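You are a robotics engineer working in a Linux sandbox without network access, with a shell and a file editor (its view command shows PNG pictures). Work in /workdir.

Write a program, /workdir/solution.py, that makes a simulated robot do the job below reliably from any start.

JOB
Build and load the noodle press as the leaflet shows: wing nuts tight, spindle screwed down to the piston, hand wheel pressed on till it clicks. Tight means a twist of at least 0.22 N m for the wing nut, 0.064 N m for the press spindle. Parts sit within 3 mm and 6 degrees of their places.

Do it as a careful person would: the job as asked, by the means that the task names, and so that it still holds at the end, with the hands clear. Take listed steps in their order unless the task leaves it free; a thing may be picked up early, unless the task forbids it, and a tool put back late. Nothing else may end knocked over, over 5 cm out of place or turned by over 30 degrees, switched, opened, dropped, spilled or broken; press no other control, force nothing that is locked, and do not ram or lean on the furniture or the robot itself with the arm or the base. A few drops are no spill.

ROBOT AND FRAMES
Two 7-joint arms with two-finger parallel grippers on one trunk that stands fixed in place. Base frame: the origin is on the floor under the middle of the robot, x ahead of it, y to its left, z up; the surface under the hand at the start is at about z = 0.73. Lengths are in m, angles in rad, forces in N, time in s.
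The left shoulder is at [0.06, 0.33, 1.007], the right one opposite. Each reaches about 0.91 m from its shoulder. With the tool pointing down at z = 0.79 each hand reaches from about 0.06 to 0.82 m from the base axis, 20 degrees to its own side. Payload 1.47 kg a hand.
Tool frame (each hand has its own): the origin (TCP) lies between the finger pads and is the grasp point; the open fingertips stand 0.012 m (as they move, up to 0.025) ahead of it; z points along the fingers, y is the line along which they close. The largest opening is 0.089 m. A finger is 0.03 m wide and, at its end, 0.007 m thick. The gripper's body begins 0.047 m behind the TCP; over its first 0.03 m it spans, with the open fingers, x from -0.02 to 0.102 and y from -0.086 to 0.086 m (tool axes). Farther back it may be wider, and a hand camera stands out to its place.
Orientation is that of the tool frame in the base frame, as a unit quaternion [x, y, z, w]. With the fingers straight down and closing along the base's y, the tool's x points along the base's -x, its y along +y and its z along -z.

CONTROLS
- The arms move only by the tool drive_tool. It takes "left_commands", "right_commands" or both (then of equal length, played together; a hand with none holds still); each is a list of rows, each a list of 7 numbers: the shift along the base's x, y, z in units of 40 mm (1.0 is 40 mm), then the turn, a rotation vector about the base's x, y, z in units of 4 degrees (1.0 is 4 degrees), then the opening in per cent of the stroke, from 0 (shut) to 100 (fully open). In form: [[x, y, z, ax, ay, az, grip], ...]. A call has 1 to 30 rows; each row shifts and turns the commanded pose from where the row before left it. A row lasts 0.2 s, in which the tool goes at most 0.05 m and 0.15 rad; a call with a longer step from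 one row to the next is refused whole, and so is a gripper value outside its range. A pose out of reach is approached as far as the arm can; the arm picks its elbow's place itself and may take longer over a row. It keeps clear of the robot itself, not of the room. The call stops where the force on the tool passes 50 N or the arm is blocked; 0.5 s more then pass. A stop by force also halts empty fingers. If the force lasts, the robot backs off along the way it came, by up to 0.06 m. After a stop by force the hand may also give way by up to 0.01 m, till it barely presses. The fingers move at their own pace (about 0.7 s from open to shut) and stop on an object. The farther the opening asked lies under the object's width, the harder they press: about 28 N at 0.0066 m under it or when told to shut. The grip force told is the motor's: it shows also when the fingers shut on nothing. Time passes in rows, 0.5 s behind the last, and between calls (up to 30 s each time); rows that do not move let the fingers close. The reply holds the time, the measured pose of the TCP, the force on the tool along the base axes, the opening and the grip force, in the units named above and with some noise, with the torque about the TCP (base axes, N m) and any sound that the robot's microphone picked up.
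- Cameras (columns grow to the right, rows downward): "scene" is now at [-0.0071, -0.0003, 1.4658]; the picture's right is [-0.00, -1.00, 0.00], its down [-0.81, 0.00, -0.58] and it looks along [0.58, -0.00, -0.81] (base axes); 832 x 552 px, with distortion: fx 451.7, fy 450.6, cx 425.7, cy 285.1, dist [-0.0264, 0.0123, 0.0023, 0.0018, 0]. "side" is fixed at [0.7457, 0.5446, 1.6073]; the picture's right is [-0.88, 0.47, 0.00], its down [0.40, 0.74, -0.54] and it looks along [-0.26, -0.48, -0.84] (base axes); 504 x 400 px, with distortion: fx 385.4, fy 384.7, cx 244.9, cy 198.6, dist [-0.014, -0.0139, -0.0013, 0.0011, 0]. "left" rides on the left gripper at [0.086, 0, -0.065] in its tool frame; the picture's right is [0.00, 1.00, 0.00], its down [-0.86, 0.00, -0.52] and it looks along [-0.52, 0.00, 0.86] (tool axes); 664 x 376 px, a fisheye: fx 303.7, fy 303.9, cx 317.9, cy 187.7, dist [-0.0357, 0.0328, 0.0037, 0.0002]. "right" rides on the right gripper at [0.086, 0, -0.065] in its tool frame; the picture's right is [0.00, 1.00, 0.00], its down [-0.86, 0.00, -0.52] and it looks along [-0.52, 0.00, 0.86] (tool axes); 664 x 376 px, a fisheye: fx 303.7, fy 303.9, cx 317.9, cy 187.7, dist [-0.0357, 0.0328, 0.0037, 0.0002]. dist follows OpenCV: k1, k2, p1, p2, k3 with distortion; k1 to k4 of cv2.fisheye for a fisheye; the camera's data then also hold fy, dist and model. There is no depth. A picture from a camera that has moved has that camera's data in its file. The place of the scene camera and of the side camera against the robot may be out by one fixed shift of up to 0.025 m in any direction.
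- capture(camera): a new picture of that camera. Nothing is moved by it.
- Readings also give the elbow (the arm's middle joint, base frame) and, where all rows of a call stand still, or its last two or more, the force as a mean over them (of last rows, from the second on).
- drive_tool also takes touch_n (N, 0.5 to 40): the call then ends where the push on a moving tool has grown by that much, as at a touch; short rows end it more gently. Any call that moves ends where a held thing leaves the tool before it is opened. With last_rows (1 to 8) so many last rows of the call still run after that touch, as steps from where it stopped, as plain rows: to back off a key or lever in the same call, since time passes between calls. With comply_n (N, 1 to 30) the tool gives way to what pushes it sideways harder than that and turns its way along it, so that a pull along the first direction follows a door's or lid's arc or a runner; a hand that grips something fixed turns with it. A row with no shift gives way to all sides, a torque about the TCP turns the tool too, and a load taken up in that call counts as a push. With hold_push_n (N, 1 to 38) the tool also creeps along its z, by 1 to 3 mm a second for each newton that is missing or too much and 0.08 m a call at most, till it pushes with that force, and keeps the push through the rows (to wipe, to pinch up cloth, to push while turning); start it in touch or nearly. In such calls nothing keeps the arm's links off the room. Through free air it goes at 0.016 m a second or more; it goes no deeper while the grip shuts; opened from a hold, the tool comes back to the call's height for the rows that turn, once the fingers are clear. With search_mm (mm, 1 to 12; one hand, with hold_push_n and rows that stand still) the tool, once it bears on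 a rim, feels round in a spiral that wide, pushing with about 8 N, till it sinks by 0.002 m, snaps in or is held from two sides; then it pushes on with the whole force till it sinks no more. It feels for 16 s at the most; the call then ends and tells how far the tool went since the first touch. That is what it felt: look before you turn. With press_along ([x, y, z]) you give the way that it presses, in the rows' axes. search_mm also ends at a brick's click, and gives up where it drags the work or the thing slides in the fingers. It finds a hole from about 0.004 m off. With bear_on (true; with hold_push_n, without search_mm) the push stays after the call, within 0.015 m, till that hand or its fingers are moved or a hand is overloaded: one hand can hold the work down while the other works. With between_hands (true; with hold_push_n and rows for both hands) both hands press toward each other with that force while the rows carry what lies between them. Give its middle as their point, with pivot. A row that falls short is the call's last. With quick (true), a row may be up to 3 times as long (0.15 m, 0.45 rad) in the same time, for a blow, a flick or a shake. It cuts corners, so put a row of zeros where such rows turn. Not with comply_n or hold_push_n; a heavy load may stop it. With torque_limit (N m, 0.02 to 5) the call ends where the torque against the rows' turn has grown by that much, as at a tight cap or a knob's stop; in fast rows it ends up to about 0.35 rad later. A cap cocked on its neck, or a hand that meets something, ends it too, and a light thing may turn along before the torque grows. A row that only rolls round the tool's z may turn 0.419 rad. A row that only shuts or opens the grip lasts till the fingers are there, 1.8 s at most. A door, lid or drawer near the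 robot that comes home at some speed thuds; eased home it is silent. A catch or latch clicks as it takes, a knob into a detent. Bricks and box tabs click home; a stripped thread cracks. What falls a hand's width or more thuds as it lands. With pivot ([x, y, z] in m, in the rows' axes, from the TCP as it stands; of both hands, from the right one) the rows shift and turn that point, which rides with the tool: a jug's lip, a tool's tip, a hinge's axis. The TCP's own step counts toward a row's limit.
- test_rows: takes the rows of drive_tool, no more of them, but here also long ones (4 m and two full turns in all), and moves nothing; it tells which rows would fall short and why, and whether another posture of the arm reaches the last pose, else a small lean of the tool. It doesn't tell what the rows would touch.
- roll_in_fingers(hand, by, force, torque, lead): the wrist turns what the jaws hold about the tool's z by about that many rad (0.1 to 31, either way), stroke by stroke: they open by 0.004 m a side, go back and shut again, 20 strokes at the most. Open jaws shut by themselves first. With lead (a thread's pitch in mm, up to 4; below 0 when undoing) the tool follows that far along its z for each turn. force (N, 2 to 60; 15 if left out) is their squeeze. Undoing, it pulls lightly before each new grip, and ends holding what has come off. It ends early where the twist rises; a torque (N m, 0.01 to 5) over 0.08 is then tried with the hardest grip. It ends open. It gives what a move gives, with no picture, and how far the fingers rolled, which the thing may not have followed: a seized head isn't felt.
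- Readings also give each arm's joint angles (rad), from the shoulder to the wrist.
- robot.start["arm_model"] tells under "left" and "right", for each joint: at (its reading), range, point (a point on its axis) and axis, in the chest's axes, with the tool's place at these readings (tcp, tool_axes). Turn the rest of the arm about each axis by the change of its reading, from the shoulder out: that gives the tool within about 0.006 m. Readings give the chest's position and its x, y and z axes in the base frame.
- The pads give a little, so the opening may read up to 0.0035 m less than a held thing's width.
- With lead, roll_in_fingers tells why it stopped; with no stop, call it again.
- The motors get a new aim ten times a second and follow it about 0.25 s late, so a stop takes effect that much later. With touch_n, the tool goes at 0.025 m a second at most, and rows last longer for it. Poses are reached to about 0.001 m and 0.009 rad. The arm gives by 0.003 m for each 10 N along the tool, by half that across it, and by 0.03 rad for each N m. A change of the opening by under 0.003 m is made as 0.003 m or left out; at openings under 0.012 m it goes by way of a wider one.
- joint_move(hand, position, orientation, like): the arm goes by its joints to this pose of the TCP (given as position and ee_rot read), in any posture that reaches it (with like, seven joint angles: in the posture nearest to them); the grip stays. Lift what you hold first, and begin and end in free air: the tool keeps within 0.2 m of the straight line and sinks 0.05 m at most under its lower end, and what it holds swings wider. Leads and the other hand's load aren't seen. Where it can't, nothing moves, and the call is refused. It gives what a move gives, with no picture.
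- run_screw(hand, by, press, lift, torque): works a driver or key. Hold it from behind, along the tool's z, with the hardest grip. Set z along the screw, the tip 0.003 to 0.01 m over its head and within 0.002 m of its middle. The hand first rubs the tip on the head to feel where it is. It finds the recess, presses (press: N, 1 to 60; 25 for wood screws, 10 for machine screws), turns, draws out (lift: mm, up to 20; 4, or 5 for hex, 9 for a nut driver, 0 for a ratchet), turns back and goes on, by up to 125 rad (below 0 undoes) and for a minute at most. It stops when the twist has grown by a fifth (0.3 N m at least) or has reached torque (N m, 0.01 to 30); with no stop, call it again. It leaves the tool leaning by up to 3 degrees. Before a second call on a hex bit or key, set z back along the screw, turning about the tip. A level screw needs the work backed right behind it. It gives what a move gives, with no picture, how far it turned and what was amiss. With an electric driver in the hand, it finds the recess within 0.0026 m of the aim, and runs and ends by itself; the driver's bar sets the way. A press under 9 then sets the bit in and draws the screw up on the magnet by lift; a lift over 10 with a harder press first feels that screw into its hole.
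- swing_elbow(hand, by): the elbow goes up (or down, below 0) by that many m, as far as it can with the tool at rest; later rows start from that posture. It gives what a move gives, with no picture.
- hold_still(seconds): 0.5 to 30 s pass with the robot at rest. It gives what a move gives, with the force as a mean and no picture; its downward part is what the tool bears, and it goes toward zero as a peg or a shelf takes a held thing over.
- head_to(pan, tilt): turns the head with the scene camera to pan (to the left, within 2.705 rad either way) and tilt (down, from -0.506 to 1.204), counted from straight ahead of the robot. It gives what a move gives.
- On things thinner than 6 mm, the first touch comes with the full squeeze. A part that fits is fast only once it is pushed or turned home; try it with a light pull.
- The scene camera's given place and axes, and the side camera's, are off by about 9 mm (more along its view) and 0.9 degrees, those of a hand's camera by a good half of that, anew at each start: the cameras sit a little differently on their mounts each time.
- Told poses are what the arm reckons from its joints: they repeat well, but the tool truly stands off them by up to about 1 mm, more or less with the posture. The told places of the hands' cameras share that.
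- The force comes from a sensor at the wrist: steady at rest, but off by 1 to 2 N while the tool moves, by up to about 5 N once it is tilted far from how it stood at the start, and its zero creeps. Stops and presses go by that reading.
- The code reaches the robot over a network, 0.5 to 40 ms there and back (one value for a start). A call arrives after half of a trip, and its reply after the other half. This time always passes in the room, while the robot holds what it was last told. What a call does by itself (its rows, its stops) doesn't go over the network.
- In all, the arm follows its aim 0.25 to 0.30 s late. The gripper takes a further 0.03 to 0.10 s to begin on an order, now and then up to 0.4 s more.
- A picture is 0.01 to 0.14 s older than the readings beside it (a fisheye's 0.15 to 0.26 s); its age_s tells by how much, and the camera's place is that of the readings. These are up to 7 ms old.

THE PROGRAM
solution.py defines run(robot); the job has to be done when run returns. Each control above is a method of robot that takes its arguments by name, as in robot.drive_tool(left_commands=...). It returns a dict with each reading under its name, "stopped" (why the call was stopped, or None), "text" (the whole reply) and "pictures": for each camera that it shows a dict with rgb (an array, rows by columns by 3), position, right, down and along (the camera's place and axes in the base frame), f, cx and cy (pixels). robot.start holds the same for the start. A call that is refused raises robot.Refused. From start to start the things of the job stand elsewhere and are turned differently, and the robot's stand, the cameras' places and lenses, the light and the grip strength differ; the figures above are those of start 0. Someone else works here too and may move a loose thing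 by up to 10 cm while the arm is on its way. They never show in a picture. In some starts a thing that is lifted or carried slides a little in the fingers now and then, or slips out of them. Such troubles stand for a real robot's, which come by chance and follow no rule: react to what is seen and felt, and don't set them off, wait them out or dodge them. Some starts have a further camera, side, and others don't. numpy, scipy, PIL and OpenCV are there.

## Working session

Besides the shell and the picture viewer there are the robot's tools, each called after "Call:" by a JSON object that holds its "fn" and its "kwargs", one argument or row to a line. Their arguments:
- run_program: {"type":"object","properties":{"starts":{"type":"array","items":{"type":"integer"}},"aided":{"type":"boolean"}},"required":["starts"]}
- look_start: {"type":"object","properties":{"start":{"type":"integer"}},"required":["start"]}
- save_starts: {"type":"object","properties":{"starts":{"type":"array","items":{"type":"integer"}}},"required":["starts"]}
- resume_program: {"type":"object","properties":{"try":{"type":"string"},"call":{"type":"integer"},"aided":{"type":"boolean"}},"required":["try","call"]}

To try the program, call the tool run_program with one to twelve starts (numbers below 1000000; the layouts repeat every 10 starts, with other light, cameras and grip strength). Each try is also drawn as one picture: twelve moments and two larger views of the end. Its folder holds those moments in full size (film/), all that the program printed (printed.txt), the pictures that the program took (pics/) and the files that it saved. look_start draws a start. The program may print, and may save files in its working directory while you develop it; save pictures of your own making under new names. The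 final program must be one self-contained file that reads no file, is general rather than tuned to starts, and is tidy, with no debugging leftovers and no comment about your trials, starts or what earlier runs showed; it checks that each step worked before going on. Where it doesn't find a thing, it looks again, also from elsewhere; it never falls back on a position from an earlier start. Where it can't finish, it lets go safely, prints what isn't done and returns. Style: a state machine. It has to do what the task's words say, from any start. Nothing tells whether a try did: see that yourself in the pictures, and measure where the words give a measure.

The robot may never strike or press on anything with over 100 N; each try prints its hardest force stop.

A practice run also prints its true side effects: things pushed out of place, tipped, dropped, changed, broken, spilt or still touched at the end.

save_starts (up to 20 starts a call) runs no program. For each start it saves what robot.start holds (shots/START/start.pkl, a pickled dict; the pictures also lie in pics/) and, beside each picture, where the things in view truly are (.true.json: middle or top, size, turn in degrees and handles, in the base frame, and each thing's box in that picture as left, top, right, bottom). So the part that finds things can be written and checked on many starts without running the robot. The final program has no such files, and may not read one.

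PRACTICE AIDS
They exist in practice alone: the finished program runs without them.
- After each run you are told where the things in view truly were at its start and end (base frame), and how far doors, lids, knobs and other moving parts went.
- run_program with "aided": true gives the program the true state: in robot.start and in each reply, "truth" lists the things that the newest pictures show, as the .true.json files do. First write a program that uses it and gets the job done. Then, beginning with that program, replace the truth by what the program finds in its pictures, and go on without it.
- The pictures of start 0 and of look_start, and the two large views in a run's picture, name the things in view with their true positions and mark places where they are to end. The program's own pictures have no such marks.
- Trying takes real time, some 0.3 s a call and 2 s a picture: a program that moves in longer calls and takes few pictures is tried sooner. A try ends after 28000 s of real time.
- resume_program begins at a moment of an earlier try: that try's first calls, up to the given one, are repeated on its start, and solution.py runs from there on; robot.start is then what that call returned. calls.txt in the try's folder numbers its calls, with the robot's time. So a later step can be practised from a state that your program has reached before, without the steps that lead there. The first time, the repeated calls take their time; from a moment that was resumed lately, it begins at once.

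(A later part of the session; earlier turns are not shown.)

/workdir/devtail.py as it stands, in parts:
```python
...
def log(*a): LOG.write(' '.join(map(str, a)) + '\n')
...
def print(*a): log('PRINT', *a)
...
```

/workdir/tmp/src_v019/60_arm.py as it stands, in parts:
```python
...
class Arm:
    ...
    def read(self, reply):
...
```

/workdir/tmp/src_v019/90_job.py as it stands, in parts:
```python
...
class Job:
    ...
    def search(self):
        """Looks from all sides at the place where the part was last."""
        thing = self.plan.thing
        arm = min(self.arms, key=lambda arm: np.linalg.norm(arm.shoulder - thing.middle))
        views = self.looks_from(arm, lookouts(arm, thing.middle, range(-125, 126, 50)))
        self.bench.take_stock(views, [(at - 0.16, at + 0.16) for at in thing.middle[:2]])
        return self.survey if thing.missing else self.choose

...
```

```bash
cd /workdir && grep -an "^tighten\|^screw\|height wing" runs/019_start27/log.txt | head -20; awk '/^tighten/{c++} c==1||c==2' runs/019_start27/log.txt | head -5; cat mock.py | head -80
```

```text
784:    height wing nut -0.3 drop 0.0 off [ 0.65 -0.24] calls 2 offset [0.7  7.69 0.03]
785:screw [15] wing nut #397
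835:    height wing nut screw -6.0 drop 0.0 off [0.92 2.08] calls 49 offset [0.78 1.85 8.08]
836:tighten [15] wing nut #446
864:    height wing nut tighten -4.7 drop 0.0 off [-1.16  0.57] calls 27 offset [0.54 3.18 9.21]
865:screw [15] wing nut #473
867:    height wing nut screw -4.4 drop 0.0 off [-1.47  1.01] calls 1 offset [0.3  3.49 9.7 ]
868:tighten [15] wing nut #474
878:    height wing nut tighten -0.4 drop 0.0 off [-0.82  0.84] calls 9 offset [0.6  7.49 9.49]
916:    height wing nut -0.7 drop 0.0 off [-0.47 -0.32] calls 2 offset [ 189.76 -158.69    0.04]
963:    height wing nut -1.7 drop 0.0 off [-1.46  0.07] calls 8 offset [1.49 6.34 0.15]
964:screw [16] wing nut #526
1018:    height wing nut screw -6.3 drop 0.0 off [-0.17 -1.16] calls 53 offset [2.17 1.66 7.48]
1019:tighten [16] wing nut #579
1038:    height wing nut tighten -6.2 drop 0.0 off [-0.13 -1.25] calls 18 offset [2.1  1.73 7.67]
1140:screw [17] spindle #650
1163:tighten [17] spindle #671
tighten [15] wing nut #446
  #447 t970  l n3  [0.5565, 0.1429, 0.9172] F [0.3, -0.12, -0.19] T [0.08, -0.01, -0.01] w 0.0559 0.1 q [   1   18   24  -12 -116] 
  #448 t971  l n1  [0.5565, 0.1429, 0.9172] F [-0.05, -0.43, -0.48] T [0.07, -0.01, -0.02] w 0.0559 0.1 q [   1   18   24  -12 -116] 
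  #449 t972  l n1  [0.5565, 0.1429, 0.9172] F [-0.06, -0.41, -0.5] T [0.05, -0.04, -0.01] w 0.0559 0.0 q [   1   18   24  -12 -116] 
  #450 t974  l n3  [0.5565, 0.1428, 0.9172] F [-0.01, -0.45, -0.41] T [0.04, -0.04, -0.03] w 0.0167 28.0 q [   1   18   24  -12 -116] 
# mock.py layouts... : the state machine against a kinematic stand-in (no pictures)
import glob,pickle,sys,time,traceback
exec(''.join(open(f).read() for f in sorted(glob.glob('/workdir/src/*.py'))))
class Fake:
    class Refused(Exception): pass
    def __init__(s):
        s.start=pickle.load(open('shots/0/start.pkl','rb')); s.r=dict(s.start); s.t=0; s.tz=0
        s.p={h:frame(s.r[h+'_position'],Rotation.from_quat(s.r[h+'_ee_rot']).as_matrix()) for h in('left','right')}
    def drive_tool(s,left_commands=None,right_commands=None,**o):
        h='left' if left_commands else 'right'; rows=left_commands or right_commands; stopped=None; text=''; arm=J.arms[h=='right']
        for r in rows:
            d=np.array(r[:3])*.04; w=np.radians(np.array(r[3:6])*4)
            roll=np.linalg.norm(np.cross(w,s.p[h][:3,2]))<0.01 and np.linalg.norm(d)<0.002
            assert np.linalg.norm(d)<=0.05 and np.linalg.norm(w)<=(0.419 if roll else 0.15),(d,w)
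            s.p[h]=twisted(s.p[h],np.r_[d,w]); s.t+=0.2*max(1,np.linalg.norm(d)/0.005 if 'touch_n' in o else 1)
            if arm.stretch(s.p[h])>0.649: print('  STRETCH',J.now,arm.stretch(s.p[h]))
            if 'torque_limit' in o:
                if J.turned>THREADS[J.step.kind].whole: stopped='torque'; break
            elif J.now=='tighten' and np.linalg.norm(w)>0: s.tz+=0.05
        if J.now!='tighten': s.tz=0
        if J.now=='press' and 'touch_n' in o: text='heard: snap'; s.p[h][2,3]+=0.030; stopped='force on the tool'
        s.t+=0.5; w=r[6]*0.00089; f=0
        if J.plan and w<J.plan.grasp.width-0.001: w,f=J.plan.grasp.shut or J.plan.grasp.width,28
        q=list(s.r[h+'_joint angles']); q[2]=0; q[6]=arm.side*arm.posture(s.p[h])[6]
        if abs(q[6])>3.0: print('  ROLL',J.now,q[6])
        s.r=dict(s.r,**{h+'_position':s.p[h][:3,3].tolist(),h+'_ee_rot':Rotation.from_matrix(s.p[h][:3,:3]).as_quat(),h+'_width':w,h+'_finger_force':f,h+'_torque':[0,0,s.tz],h+'_joint angles':q},stopped=stopped,text=text)
        return s.r
    def joint_move(s,**k): return s.r
class V:
    def __init__(s,arm): s.tool=arm.pose
    def hide(s,t): pass
Arm.look=lambda s:V(s)
def fitted(thing,*a,**k): return replace(thing,score=0.7)
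def fit(shape,pose,*a,**k): return pose,0.7
lines=lambda *a:True
Bench.take_stock=lambda *a:None
for n in 'survey choose approach take carry align insert release check recover search give_up finish screw tighten press loosen wipe divert'.split():
    def w(n=n,f=getattr(Job,n)):
        def g(s): s.now=n; return f(s)
        return g
    setattr(Job,n,w())
Job.survey=lambda s:s.give_up
for i in map(int,sys.argv[1:]):
    t0=time.time(); F=Fake(); J=Job(F); d=pickle.load(open(f'tmp/pre_{i}.pkl','rb')); J.bench.things=[Thing(k,p) for k,p in d['things']]; J.bench.clutter=d['clutter']
    try: J.run(J.choose)
    except Exception: traceback.print_exc()
    print(i,'built',len(J.bench.built),'sim',round(F.t),'cpu',round(time.time()-t0),flush=True)
```

```bash
cd /workdir && grep -a -B6 "TROUBLE the hand met" runs/019_start26/log.txt runs/019_start23/log.txt | cut -c1-260
```

```text
runs/019_start26/log.txt-  #181 t426  r n19  [0.6903, -0.076, 0.8276] F [0.18, -0.2, -0.61] T [0.02, 0.02, -0.01] w 0.0432 0.1 q [ 26  51  -8   6 109] 
runs/019_start26/log.txt-  #182 capture
runs/019_start26/log.txt-    fit yoke 0.58 d [-0.26  0.1   0.  ] rot [ 0.    0.   -0.13] at [0.6892, -0.0296, 0.73]
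runs/019_start26/log.txt-take [6] yoke #182
runs/019_start26/log.txt-  #183 t427  r n5  [0.6897, -0.0767, 0.8025] F [0.12, -0.24, -0.32] T [0.03, 0.0, 0.0] w 0.0432 0.1 q [ 26  53  -7   7 108] 
runs/019_start26/log.txt-  #184 t430  r n10 {'touch_n': 3.5} [0.6902, -0.0768, 0.7659] F [0.3, 0.0, 0.3] T [0.05, 0.02, -0.02] w 0.0432 0.0 q [ 26  56  -7   7 108] stopped in row 9 (right hand): the force on the tool changed by as muc
runs/019_start26/log.txt:  TROUBLE the hand met something on its way to the part
--
runs/019_start26/log.txt-  #579 t1228  r n19  [0.7345, -0.258, 0.8404] F [0.25, 0.23, -0.47] T [-0.04, 0.01, -0.03] w 0.024 0.1 q [ 15  56  -6 -12  53] 
runs/019_start26/log.txt-  #580 capture
runs/019_start26/log.txt-    fit spindle 0.44 d [ -2.34  -2.21 -14.04] rot [-3.29 -3.77  0.61] at [0.723, -0.2805, 0.7432]
runs/019_start26/log.txt-take [17] spindle #580
runs/019_start26/log.txt-  #581 t1230  r n6  [0.7281, -0.2636, 0.8027] F [0.09, 0.29, -0.4] T [-0.03, -0.01, -0.03] w 0.024 0.1 q [ 17  53  -8 -16  58] 
runs/019_start26/log.txt-  #582 t1232  r n10 {'touch_n': 3.5} [0.7292, -0.2757, 0.7738] F [-0.1, -0.1, 0.5] T [-0.04, 0.02, -0.03] w 0.024 0.0 q [ 16  55  -9 -16  58] stopped in row 8 (right hand): the force on the tool changed by as muc
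runs/019_start26/log.txt:  TROUBLE the hand met something on its way to the part
--
runs/019_start23/log.txt-  #326 t698  l n28  [0.5882, -0.0678, 0.8368] F [0.27, -0.15, -0.34] T [0.04, 0.01, 0.02] w 0.074 0.0 q [  9  56  48 -40  26] 
runs/019_start23/log.txt-  #327 capture
runs/019_start23/log.txt-    fit brass die 0.66 d [ 0.03 -0.11  0.  ] rot [0. 0. 0.] at [0.5888, -0.0676, 0.73]
runs/019_start23/log.txt-take [7] brass die #327
runs/019_start23/log.txt-  #328 t700  l n5  [0.5888, -0.068, 0.8114] F [0.37, -0.15, -0.04] T [0.02, 0.04, 0.02] w 0.074 0.1 q [  9  58  46 -41  26] 
runs/019_start23/log.txt-  #329 t703  l n11 {'touch_n': 3.5} [0.5893, -0.0684, 0.7711] F [0.0, 0.0, 1.1] T [0.09, 0.05, 0.04] w 0.0745 0.3 q [ 10  61  44 -42  27] stopped in row 11 (left hand): the force on the tool changed by as muc
runs/019_start23/log.txt:  TROUBLE the hand met something on its way to the part
```

```bash
cd /workdir && sed -n '/^take \[7\] brass die #327/,+40p' runs/019_start23/log.txt | cut -c1-330 | head -40; cat ov.py; cat cr.py
```

```text
take [7] brass die #327
  #328 t700  l n5  [0.5888, -0.068, 0.8114] F [0.37, -0.15, -0.04] T [0.02, 0.04, 0.02] w 0.074 0.1 q [  9  58  46 -41  26] 
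  #329 t703  l n11 {'touch_n': 3.5} [0.5893, -0.0684, 0.7711] F [0.0, 0.0, 1.1] T [0.09, 0.05, 0.04] w 0.0745 0.3 q [ 10  61  44 -42  27] stopped in row 11 (left hand): the force on the tool changed by as muc
  TROUBLE the hand met something on its way to the part
PRINT brass die: the hand met something on its way to the part
recover [7] brass die #329
  #330 t704  l n3  [0.5893, -0.0685, 0.7711] F [0.0, 0.08, 0.99] T [0.08, 0.03, 0.04] w 0.0745 0.5 q [ 10  61  44 -42  27] 
  #331 t706  l n10  [0.5893, -0.0684, 0.8202] F [0.21, -0.38, -0.32] T [0.09, 0.03, 0.02] w 0.074 0.0 q [ 10  57  45 -39  26] 
search [7] brass die #331
  #332 t713  l n29  [0.3, 0.4996, 1.0996] F [0.6, -0.1, 0.14] T [0.07, 0.1, 0.02] w 0.074 0.0 q [-59 -37  16  10 -17] 
  #333 t718  r n22  [0.5813, -0.1171, 0.98] F [0.63, -0.03, -0.27] T [0.02, 0.05, 0.0] w 0.0887 0.1 q [-102  -44  100   43   94] 
  #334 capture
  #335 t721  r n14  [0.6221, -0.1051, 0.9803] F [0.63, -0.14, -0.28] T [0.0, 0.07, 0.0] w 0.0887 0.0 q [-116  -44  113   40   49] 
  #336 capture
  #337 t725  r n14  [0.6391, -0.0667, 0.9805] F [0.45, -0.36, -0.3] T [0.05, 0.06, 0.0] w 0.0887 0.1 q [-125  -46  125   36    6] 
  #338 capture
  #339 t728  r n14  [0.6194, -0.0292, 0.9797] F [0.5, -0.25, -0.23] T [0.03, 0.06, 0.0] w 0.0887 0.0 q [-124  -42  133   29  -37] 
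  #340 capture
  #341 t731  r n14  [0.5793, -0.0182, 0.98] F [0.41, -0.22, -0.18] T [0.03, 0.04, 0.0] w 0.0887 0.0 q [-120  -32  139   21  -82] 
  #342 capture
  #343 t735  r n14  [0.5447, -0.0437, 0.9797] F [0.49, -0.18, -0.2] T [0.01, 0.08, 0.01] w 0.0887 0.1 q [-120  -21  144   13 -129] 
  #344 capture
    fit brass die 0.01 d [-0.95  0.58  0.  ] rot [0. 0. 0.] at [0.5879, -0.067, 0.73]
    fit brass die 0.01 d [-6.62  6.88  0.45] rot [2.54 7.15 0.01] at [0.5822, -0.0607, 0.7304]
  found [('brass die', '', [0.594, -0.016, 0.742], 0)] cpu 1.6
choose [7] brass die #344
  PLAN brass die F left cost 1.2 (0.9 0.0 0.3) w 0.052 lean -7/-0 tip [ 0.  0. 13.] drop 0.003 | sw7 r-29 s0.529 | sw7 r-6 s0.352 cpu 0.1
approach [7] brass die #344
  #345 t743  r n30  [0.3192, -0.4658, 1.0907] F [0.5, -0.1, -0.2] T [0.01, 0.07, 0.0] w 0.0887 0.1 q [-149   49  145  -26   17] 
  #346 t745  r n9  [0.3002, -0.5011, 1.0997] F [0.58, -0.19, -0.19] T [0.01, 0.09, 0.0] w 0.0887 0.0 q [-152   51  143  -28   28] 
  #347 t749 joint_move r n0 {'hand': 'right', 'position': [0.30007, -0.500385, 1.099895], 'like': [-0.6181875632272809, 0.892, 0.0, 2.171, 0.0, 1.726, -0.09668883510640125], 'orientation': [0.9661967641770701, -0.2578045786577211, 0.0006997810366540104, -0.0003498905183269719]} [0.2996, -0.5006, 1.0996] F [0.5, -0.1, -0.3] T [0.
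  #348 t755  l n27  [0.588, -0.0059, 0.8353] F [0.31, -0.42, -0.41] T [0.09, 0.02, 0.01] w 0.074 0.3 q [ -5  43  46 -34  -8] 
  #349 capture
    fit brass die 0.53 d [ 0.06 -0.03  0.  ] rot [0. 0. 0.] at [0.5938, -0.0158, 0.73]
take [7] brass die #349
  #350 t757  l n5  [0.5901, -0.009, 0.8107] F [0.24, -0.14, -0.25] T [0.01, 0.02, 0.01] w 0.074 0.1 q [ -3  46  44 -35  -8] 
  #351 t759  l n10 {'touch_n': 3.5} [0.5926, -0.0136, 0.7653] F [0.4, -0.1, 0.2] T [0.03, 0.06, 0.01] w 0.074 0.1 q [  0  51  40 -38  -6] 
  #352 t760  l n4  [0.5926, -0.0136, 0.7654] F [0.25, -0.11, 0.02] T [0.04, 0.04, 0.01] w 0.074 0.2 q [  0  51  40 -38  -6] 
  #353 capture
    truth-belief [ 1.2 -0.2  0. ]
# ov.py run n1 n2 ... : overlays ; no n -> list
exec(open('/workdir/vis.py').read())
run=sys.argv[1]; Ls=looks(run)
if len(sys.argv)==2: print([(n,L['state'],L['kind']) for n,L in Ls.items() if L['state']!='survey'])
else:
    ns=[int(a) for a in sys.argv[2:] if a.isdigit()]; raw='raw' in sys.argv
    sheet([overlay(Ls[n],[] if raw else None,2 if len(ns)==1 else 1) for n in ns],2 if len(ns)>1 else 1)
# cr.py run:n ... : crops around the fingertips
exec(open('/workdir/vis.py').read())
ims=[]; C={}
for a in sys.argv[1:]:
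    if ':' not in a: continue
    run,ns=a.split(':'); C.setdefault(run,looks(run))
    for n in ns.split(','):
        L=C[run][int(n)]; v=lview(L); c=v.project(carry(v.tool,np.array([[0,0,0.02]])))[0]; half=85; size=270
        s=size/2/half; M=np.array([[-s,0,size/2+s*c[0]],[0,-s,size/2+s*c[1]]])
        ims.append(label(cv2.warpAffine((255*(v.rgb/255)**0.7).astype(np.uint8),M,(size,size),flags=cv2.INTER_CUBIC),f'{run} #{n} w{L["opening"]}'))
sheet(ims,min(5,len(ims)))
```

```bash
cd /workdir && sed -n 825,880p runs/019_start27/log.txt | cut -c1-200
```

```text
  #437 t948  l n3  [0.5558, 0.1425, 0.9181] F [0.03, -0.81, -0.33] T [-0.01, -0.05, -0.03] w 0.0171 28.4 q [19 17  4 -6 48] 
  #438 t950  l n11 {'torque_limit': 0.15} [0.5567, 0.1429, 0.9175] F [2.69, 0.24, 1.61] T [0.12, -0.15, 0.02] w 0.0171 27.9 q [   0   18   25  -13 -128] 
  #439 t952  l n3  [0.5559, 0.1428, 0.9165] F [0.39, -0.46, 0.03] T [0.1, 0.01, -0.02] w 0.0559 0.0 q [   0   18   25  -12 -127] 
  #440 t955  l n11  [0.556, 0.1422, 0.9182] F [-0.17, -0.43, -0.46] T [0.07, -0.03, -0.02] w 0.0559 0.2 q [19 17  4 -6 48] 
  #441 t956  l n3  [0.5558, 0.1425, 0.9183] F [-0.42, -0.27, -0.19] T [0.05, -0.05, -0.01] w 0.0171 28.0 q [19 17  4 -6 48] 
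  #442 t959  l n11 {'torque_limit': 0.15} [0.5569, 0.1428, 0.917] F [2.49, 0.65, 1.31] T [0.11, -0.12, -0.01] w 0.0171 27.6 q [   0   18   25  -13 -128] 
  #443 t961  l n3  [0.556, 0.1425, 0.9164] F [0.38, -0.34, 0.01] T [0.06, 0.03, -0.01] w 0.0559 0.1 q [   0   18   25  -12 -127] 
  #444 t964  l n11  [0.556, 0.1428, 0.9184] F [0.18, -0.23, -0.71] T [0.05, 0.03, -0.02] w 0.0559 0.0 q [19 17  4 -6 48] 
  #445 t965  l n3  [0.5561, 0.1425, 0.9185] F [0.25, -0.56, -0.61] T [-0.05, 0.0, -0.05] w 0.0171 28.0 q [19 17  4 -6 48] 
  #446 t968  l n11 {'torque_limit': 0.15} [0.5566, 0.1429, 0.9172] F [1.9, 0.7, 0.7] T [-0.12, 0.02, -0.13] w 0.0167 28.0 q [   1   18   24  -12 -116] stopped in row 9 (left hand): the torque grew by 
    height wing nut screw -6.0 drop 0.0 off [0.92 2.08] calls 49 offset [0.78 1.85 8.08]
tighten [15] wing nut #446
  #447 t970  l n3  [0.5565, 0.1429, 0.9172] F [0.3, -0.12, -0.19] T [0.08, -0.01, -0.01] w 0.0559 0.1 q [   1   18   24  -12 -116] 
  #448 t971  l n1  [0.5565, 0.1429, 0.9172] F [-0.05, -0.43, -0.48] T [0.07, -0.01, -0.02] w 0.0559 0.1 q [   1   18   24  -12 -116] 
  #449 t972  l n1  [0.5565, 0.1429, 0.9172] F [-0.06, -0.41, -0.5] T [0.05, -0.04, -0.01] w 0.0559 0.0 q [   1   18   24  -12 -116] 
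  #450 t974  l n3  [0.5565, 0.1428, 0.9172] F [-0.01, -0.45, -0.41] T [0.04, -0.04, -0.03] w 0.0167 28.0 q [   1   18   24  -12 -116] 
  #451 t975  l n3  [0.5565, 0.1428, 0.9172] F [-0.09, -0.33, -0.42] T [0.03, -0.03, -0.02] w 0.0559 0.0 q [   1   18   24  -12 -116] 
  #452 t978  l n11  [0.5565, 0.1431, 0.9182] F [0.1, -0.1, -0.23] T [0.02, 0.02, -0.02] w 0.0559 0.1 q [20 17  3 -5 59] 
  #453 t980  l n3  [0.5564, 0.1429, 0.9183] F [0.2, -0.16, -0.23] T [-0.04, 0.03, -0.02] w 0.0167 28.2 q [20 17  3 -5 59] 
  #454 t981  l n3  [0.5563, 0.1428, 0.9183] F [-0.15, -0.45, -0.1] T [-0.01, 0.01, 0.1] w 0.0167 28.7 q [19 16  3 -5 57] 
  #455 t982  l n3  [0.5564, 0.1429, 0.9183] F [-0.28, -0.55, -0.38] T [0.09, -0.03, 0.14] w 0.0167 28.1 q [19 17  3 -5 54] 
  #456 t983  l n3  [0.5563, 0.1429, 0.9183] F [-0.13, -0.29, -0.57] T [0.04, -0.01, 0.09] w 0.0167 28.4 q [19 16  3 -5 52] 
  #457 t984  l n3  [0.5564, 0.1429, 0.9183] F [-0.22, -0.33, -0.5] T [0.01, -0.09, 0.13] w 0.0171 27.2 q [19 17  4 -5 50] 
  #458 t986  l n3  [0.5563, 0.1428, 0.9183] F [-0.61, -0.38, -0.35] T [0.04, -0.04, 0.14] w 0.0171 27.9 q [18 17  4 -5 47] 
  #459 t987  l n3  [0.5564, 0.1428, 0.9183] F [-0.53, -0.61, -0.3] T [0.07, -0.11, 0.2] w 0.0171 27.5 q [18 17  4 -5 45] 
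  #460 t988  l n3  [0.5565, 0.1429, 0.9183] F [0.04, -0.88, -0.27] T [0.07, -0.03, 0.2] w 0.0171 27.9 q [18 17  5 -5 43] 
  #461 t989  l n3  [0.5565, 0.1429, 0.9183] F [-0.43, -0.68, -0.58] T [0.03, -0.07, 0.19] w 0.0175 28.3 q [18 17  5 -5 40] 
  #462 t990  l n3  [0.5566, 0.1429, 0.9183] F [0.19, -0.59, -0.54] T [0.06, -0.01, 0.17] w 0.0175 27.9 q [17 17  5 -5 37] 
  #463 t992  l n3  [0.5566, 0.1429, 0.9183] F [0.22, -0.3, -0.27] T [-0.01, 0.02, 0.19] w 0.0175 27.5 q [17 17  5 -5 35] 
  #464 t993  l n3  [0.5567, 0.1429, 0.9183] F [0.03, 0.02, -0.31] T [-0.01, -0.03, 0.14] w 0.0179 27.8 q [17 17  6 -5 33] 
  #465 t994  l n3  [0.5567, 0.1429, 0.9184] F [-0.2, -0.32, -0.32] T [-0.02, -0.06, 0.13] w 0.0179 27.8 q [17 17  6 -6 30] 
  #466 t995  l n3  [0.5568, 0.1429, 0.9184] F [-0.12, -0.53, -0.85] T [0.08, -0.04, 0.12] w 0.0179 28.0 q [16 17  6 -6 28] 
  #467 t996  l n3  [0.5569, 0.1429, 0.9184] F [0.44, -0.18, -0.38] T [-0.04, 0.02, 0.12] w 0.0179 27.9 q [16 17  6 -6 25] 
  #468 t997  l n3  [0.5569, 0.1429, 0.9184] F [0.07, -0.39, -0.46] T [0.07, 0.01, 0.08] w 0.0179 27.9 q [16 17  7 -6 23] 
  #469 t999  l n3  [0.5569, 0.1428, 0.9185] F [0.18, -0.09, -0.44] T [-0.03, 0.01, 0.09] w 0.0179 28.1 q [16 17  7 -6 21] 
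  #470 t1000  l n3  [0.5569, 0.1428, 0.9185] F [-0.31, -0.35, -0.83] T [0.01, -0.05, 0.07] w 0.0179 27.8 q [15 17  7 -6 18] 
  #471 t1001  l n3  [0.557, 0.1428, 0.9185] F [0.2, -0.02, -0.48] T [-0.08, -0.03, 0.05] w 0.0175 27.9 q [15 17  8 -6 16] 
  #472 t1002  l n3  [0.557, 0.1427, 0.9185] F [0.55, -0.28, -0.34] T [0.06, 0.03, 0.0] w 0.0175 28.1 q [15 17  8 -6 13] 
  #473 t1003  l n3  [0.5567, 0.1428, 0.9186] F [1.15, 0.05, -0.37] T [-0.01, -0.06, -0.02] w 0.0175 27.7 q [15 17  8 -6 10] 
    height wing nut tighten -4.7 drop 0.0 off [-1.16  0.57] calls 27 offset [0.54 3.18 9.21]
screw [15] wing nut #473
  #474 t1004  l n9 {'torque_limit': 0.15} [0.5565, 0.143, 0.9189] F [0.0, -0.4, 0.0] T [0.14, -0.08, -0.17] w 0.0179 27.5 q [14 17 10 -7 -1] stopped in row 3 (left hand): the torque grew by the amount
    height wing nut screw -4.4 drop 0.0 off [-1.47  1.01] calls 1 offset [0.3  3.49 9.7 ]
tighten [15] wing nut #474
  #475 t1006  l n3  [0.5565, 0.143, 0.9189] F [-0.15, -0.55, -0.39] T [0.08, -0.02, -0.01] w 0.0555 0.0 q [14 17  9 -7  0] 
  #476 t1007  l n1  [0.5565, 0.143, 0.9189] F [-0.17, -0.54, -0.49] T [0.07, -0.04, -0.01] w 0.0555 0.0 q [14 17  9 -7  0] 
  #477 t1008  l n1  [0.5565, 0.143, 0.9189] F [-0.17, -0.53, -0.51] T [0.06, -0.02, -0.02] w 0.0555 0.0 q [14 17  9 -7  0] 
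  #478 t1009  l n3  [0.5565, 0.1429, 0.9189] F [-0.27, -0.64, -0.55] T [0.15, -0.07, -0.05] w 0.0179 28.0 q [14 17  9 -7  0] 
  #479 t1010  l n3  [0.5564, 0.1428, 0.9191] F [-0.19, -0.68, -0.19] T [0.08, -0.04, 0.0] w 0.0175 28.0 q [14 17 10 -7 -2] 
  #480 t1012  l n3  [0.5565, 0.1428, 0.9193] F [-0.82, -0.26, 2.1] T [0.15, -0.02, -0.03] w 0.0175 27.8 q [13 17 10 -7 -5] 
  #481 t1013  l n3  [0.5571, 0.1429, 0.9229] F [-1.89, 0.25, 7.26] T [-0.03, 0.14, 0.44] w 0.0087 28.0 q [13 17 10 -6 -7] 
  #482 t1014  l n1  [0.5571, 0.1429, 0.9229] F [-1.71, 0.64, 7.54] T [-0.01, 0.16, 0.4] w 0.0084 28.0 q [13 17 10 -6 -7] 
  #483 t1014  l n1  [0.5571, 0.1429, 0.9229] F [-1.72, 0.65, 7.54] T [-0.04, 0.14, 0.39] w 0.0084 27.4 q [13 17 10 -6 -7] 
    height wing nut tighten -0.4 drop 0.0 off [-0.82  0.84] calls 9 offset [0.6  7.49 9.49]
release [15] wing nut #483
  #484 t1016  l n3  [0.5569, 0.143, 0.9225] F [0.25, -0.51, -0.35] T [0.07, 0.02, -0.01] w 0.0559 0.1 q [12 17 10 -6 -7] 
```

```bash
cd /workdir && cat > tn.py <<'E'
# tn.py RUNNO : tighten series
import sys,glob,re,ast
for f in sorted(glob.glob(f'runs/{sys.argv[1]}_*/log.txt')):
    L=open(f,errors='ignore').read().split('\n')
    for i,l in enumerate(L):
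        if l.startswith('tighten') and (len(sys.argv)<3 or sys.argv[2] in l):
            out=[]
            for m in [L[i-2]]+L[i+1:]:
                if not m.startswith('  #'): break
                g=re.search(r'\[([^\]]*)\] F \[([^\]]*)\] T \[([^\]]*)\] w (\S+) (\S+) q \[([^\]]*)\]',m)
                z=float(g[1].split(',')[2]); fz=float(g[2].split(',')[2]); tz=float(g[3].split(',')[2]); w=float(g[4]); q=g[6].split()
                if w<0.04: out.append(f'{tz:.2f}/{w*1e3:.1f}'+(f'(F{fz:.0f})' if abs(fz)>2 else '')); zz=z
                elif out[-1:]!=['|']: out.append('|')
            print(f.split('/')[1][4:],l[8:],'z',zz,' '.join(out))
E
python3 tn.py 019; python3 tn.py 018 nut | cut -c1-400
```

```text
start21 [15] wing nut #447 z 0.9175 -0.11/16.7 | 0.00/16.7 0.16/16.7 0.18/16.7 0.20/16.7 0.22/16.7 0.25/16.3 0.30/16.7 0.27/16.7 0.43/16.7 0.38/16.7 0.47/16.7 0.48/16.7 0.34/16.7
start21 [16] wing nut #526 z 0.918 -0.12/16.7 | 0.01/16.7 | 0.00/16.7 0.20/16.7 0.14/16.7 0.19/16.7 0.23/16.7 0.25/16.7 0.25/17.1 0.37/17.1 0.28/17.1 0.32/17.1 0.54/17.1 0.42/17.1 0.29/17.1
start21 [17] spindle #647 z 0.9402 -0.10/27.7 | 0.02/27.7 0.13/27.7 0.13/27.7 0.23/27.7 0.27/27.7 0.24/27.7
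start22 [15] wing nut #470 z 0.9173 -0.13/16.8 | -0.01/16.8 0.12/16.8 0.16/16.8 0.15/16.8 0.22/16.8 0.18/16.8 0.18/16.8 0.36/16.8 0.35/16.8 0.40/16.8 0.33/16.8 0.48/17.2 0.44/16.8 0.39/16.8
start22 [16] wing nut #567 z 0.9177 -0.11/16.8 | 0.02/16.8 0.10/16.8 0.12/16.8 0.18/16.8 0.26/16.8 0.15/16.8 0.24/16.8 0.37/16.8 0.33/16.8 0.47/16.8 0.25/16.8 0.22/16.8 0.52/16.8 0.21/16.8 0.18/16.8 0.31/16.8 0.37/17.2 0.62/17.2 0.35/17.2 0.56/16.8
start22 [17] spindle #645 z 0.942 -0.10/27.1 | 0.02/27.1 0.13/27.1 0.13/27.1 0.33/27.1 0.37/27.1 0.36/27.1
start23 [15] wing nut #617 z 0.9172 -0.15/16.8 | -0.02/16.8 0.08/16.8 0.10/16.8 0.17/16.8 0.26/16.8 0.17/16.8 0.23/16.8 0.29/16.8 0.22/16.8 0.31/16.8 0.31/16.8 0.55/17.3 0.45/16.8 0.26/16.8
start23 [16] wing nut #708 z 0.9191 -0.08/16.8 | -0.01/16.8 0.14/16.8 0.13/16.8 0.20/16.8 0.18/16.8 0.19/16.8 0.24/16.5 0.30/16.8 0.28/16.8 0.34/16.8 0.43/16.8 0.35/16.8 0.27/16.8 0.46/17.3 0.40/17.3 0.37/16.8
start24 [15] wing nut #469 z 0.9186 -0.13/16.7 | -0.05/16.7 0.15/16.7 0.19/16.7 0.15/16.7 0.29/16.7 0.30/16.7 0.31/16.7 0.29/17.1 0.32/17.1 0.50/17.1 0.34/17.1 0.27/17.1
start24 [16] wing nut #552 z 0.9169 -0.18/16.7 | -0.08/16.7 0.17/16.7 0.24/16.7 0.31/16.7 0.18/16.7 0.36/16.3 0.19/16.7 0.33/16.7 0.31/16.7 0.43/16.7 0.26/16.7 0.20/16.7 0.53/16.7 0.55/16.7 0.27/16.7
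start24 [17] spindle #623 z 0.9413 -0.12/27.7 | 0.00/27.7 0.10/27.7 0.10/27.7 0.27/27.7 0.26/27.7 0.24/27.7
start25 [15] wing nut #514 z 0.9185 -0.10/16.8 | -0.03/16.8 0.14/16.8 0.15/16.8 0.20/16.8 0.17/17.3 0.20/17.3 0.18/17.3 0.18/17.5 0.15/17.5 0.18/17.5 0.12/18.0 0.13/18.0 0.10/18.0 0.10/18.0 0.08/18.0 0.05/18.0 0.03/17.5 0.01/17.5 -0.01/17.5 -0.07/17.3 -0.07/16.8
start25 [15] wing nut #539 z 0.9186 -0.15/18.0 | 0.03/18.0 0.00/17.5 0.00/17.5 -0.01/17.5 -0.07/17.3 -0.12/17.3 -0.01/16.8 0.25/16.8 0.52/17.3 0.43/17.3 0.41/17.3
start25 [16] wing nut #618 z 0.9185 -0.17/16.8 | -0.01/16.8 0.16/16.8 0.14/16.8 0.21/16.8 0.19/16.8 0.28/16.8 0.22/17.3 0.45/17.3 0.42/17.3 0.32/17.3
start26 [15] wing nut #470 z 0.9189 -0.10/16.8 | -0.01/16.8 0.08/16.8 0.13/16.8 0.13/16.8 0.16/16.8 0.16/16.8 0.20/16.8 0.28/16.8 0.22/16.8 0.37/16.8 0.32/16.8 0.33/17.3 0.43/17.3 0.41/17.3 0.47/17.3 0.45/17.3 0.40/17.3
start26 [16] wing nut #556 z 0.9179 -0.16/16.8 | -0.02/16.8 0.14/16.8 0.11/16.8 0.19/16.8 0.14/16.8 0.23/16.8 0.14/16.8 0.14/16.8 0.36/16.8 0.23/16.8 0.34/16.8 0.35/16.8 0.38/16.8 0.59/17.3 0.46/17.3 0.33/16.8
start26 [17] spindle #683 z 0.941 -0.13/27.6 | -0.01/27.6 0.10/27.6 0.10/27.6 0.08/27.6 0.35/27.6 0.33/27.6 0.31/27.6
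start27 [15] wing nut #446 z 0.9186 -0.13/16.7 | -0.03/16.7 | -0.02/16.7 0.10/16.7 0.14/16.7 0.09/16.7 0.13/17.1 0.14/17.1 0.20/17.1 0.20/17.1 0.19/17.5 0.17/17.5 0.19/17.5 0.14/17.9 0.13/17.9 0.12/17.9 0.12/17.9 0.08/17.9 0.09/17.9 0.07/17.9 0.05/17.5 0.00/17.5 -0.02/17.5
start27 [15] wing nut #474 z 0.9229 -0.17/17.9 | -0.05/17.9 0.00/17.5 -0.03/17.5(F2) 0.44/8.7(F7) 0.40/8.4(F8) 0.39/8.4(F8)
start27 [16] wing nut #579 z 0.9187 -0.18/17.9 | 0.04/17.9 0.04/17.9 0.05/17.5 0.02/17.5 -0.02/17.1 -0.08/17.1 -0.02/16.7 0.19/16.7 0.44/16.7 0.28/16.7 0.23/16.7 0.40/17.1 0.43/17.1 0.45/17.1 0.35/17.1
start27 [17] spindle #671 z 0.9409 -0.12/27.4 | 0.00/27.4 0.09/27.4 0.11/27.4 0.10/27.4 0.28/27.4 0.29/27.4 0.29/27.4
start28 [15] wing nut #454 z 0.9178 -0.04/16.8 | -0.01/16.8 0.15/16.8 0.18/16.8 0.17/16.8 0.19/16.8 0.25/16.8 0.39/16.8 0.44/16.8 0.15/16.8 0.33/16.8 0.27/16.8 0.31/17.2 0.39/17.2 0.43/17.2 0.50/17.2 0.48/17.2
start28 [16] wing nut #554 z 0.9174 -0.15/16.8 | 0.03/16.8 0.15/16.8 0.11/16.8 0.10/16.8 0.17/16.8 0.27/16.8 0.30/16.8 0.17/16.8 0.35/16.8 0.34/17.2 0.33/17.2 0.44/17.2 0.34/17.2 0.31/17.2
start9 [15] wing nut #412 z 0.9181 -0.13/16.7 | -0.01/16.7 0.14/16.7 0.17/16.7 0.19/16.7 0.23/16.7 0.25/16.7 0.24/16.7 0.32/16.7 0.32/16.7 0.35/17.0 0.38/17.0 0.41/17.0 0.49/17.0 0.53/17.0 0.38/17.0
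start9 [16] wing nut #497 z 0.9182 -0.13/16.7 | -0.03/16.7 0.15/16.7 0.16/16.7 0.16/16.7 0.24/16.7 0.19/16.7 0.24/16.7 0.29/16.7 0.32/16.7 0.37/17.0 0.41/17.0 0.43/17.0 0.36/17.0 0.30/17.0
```

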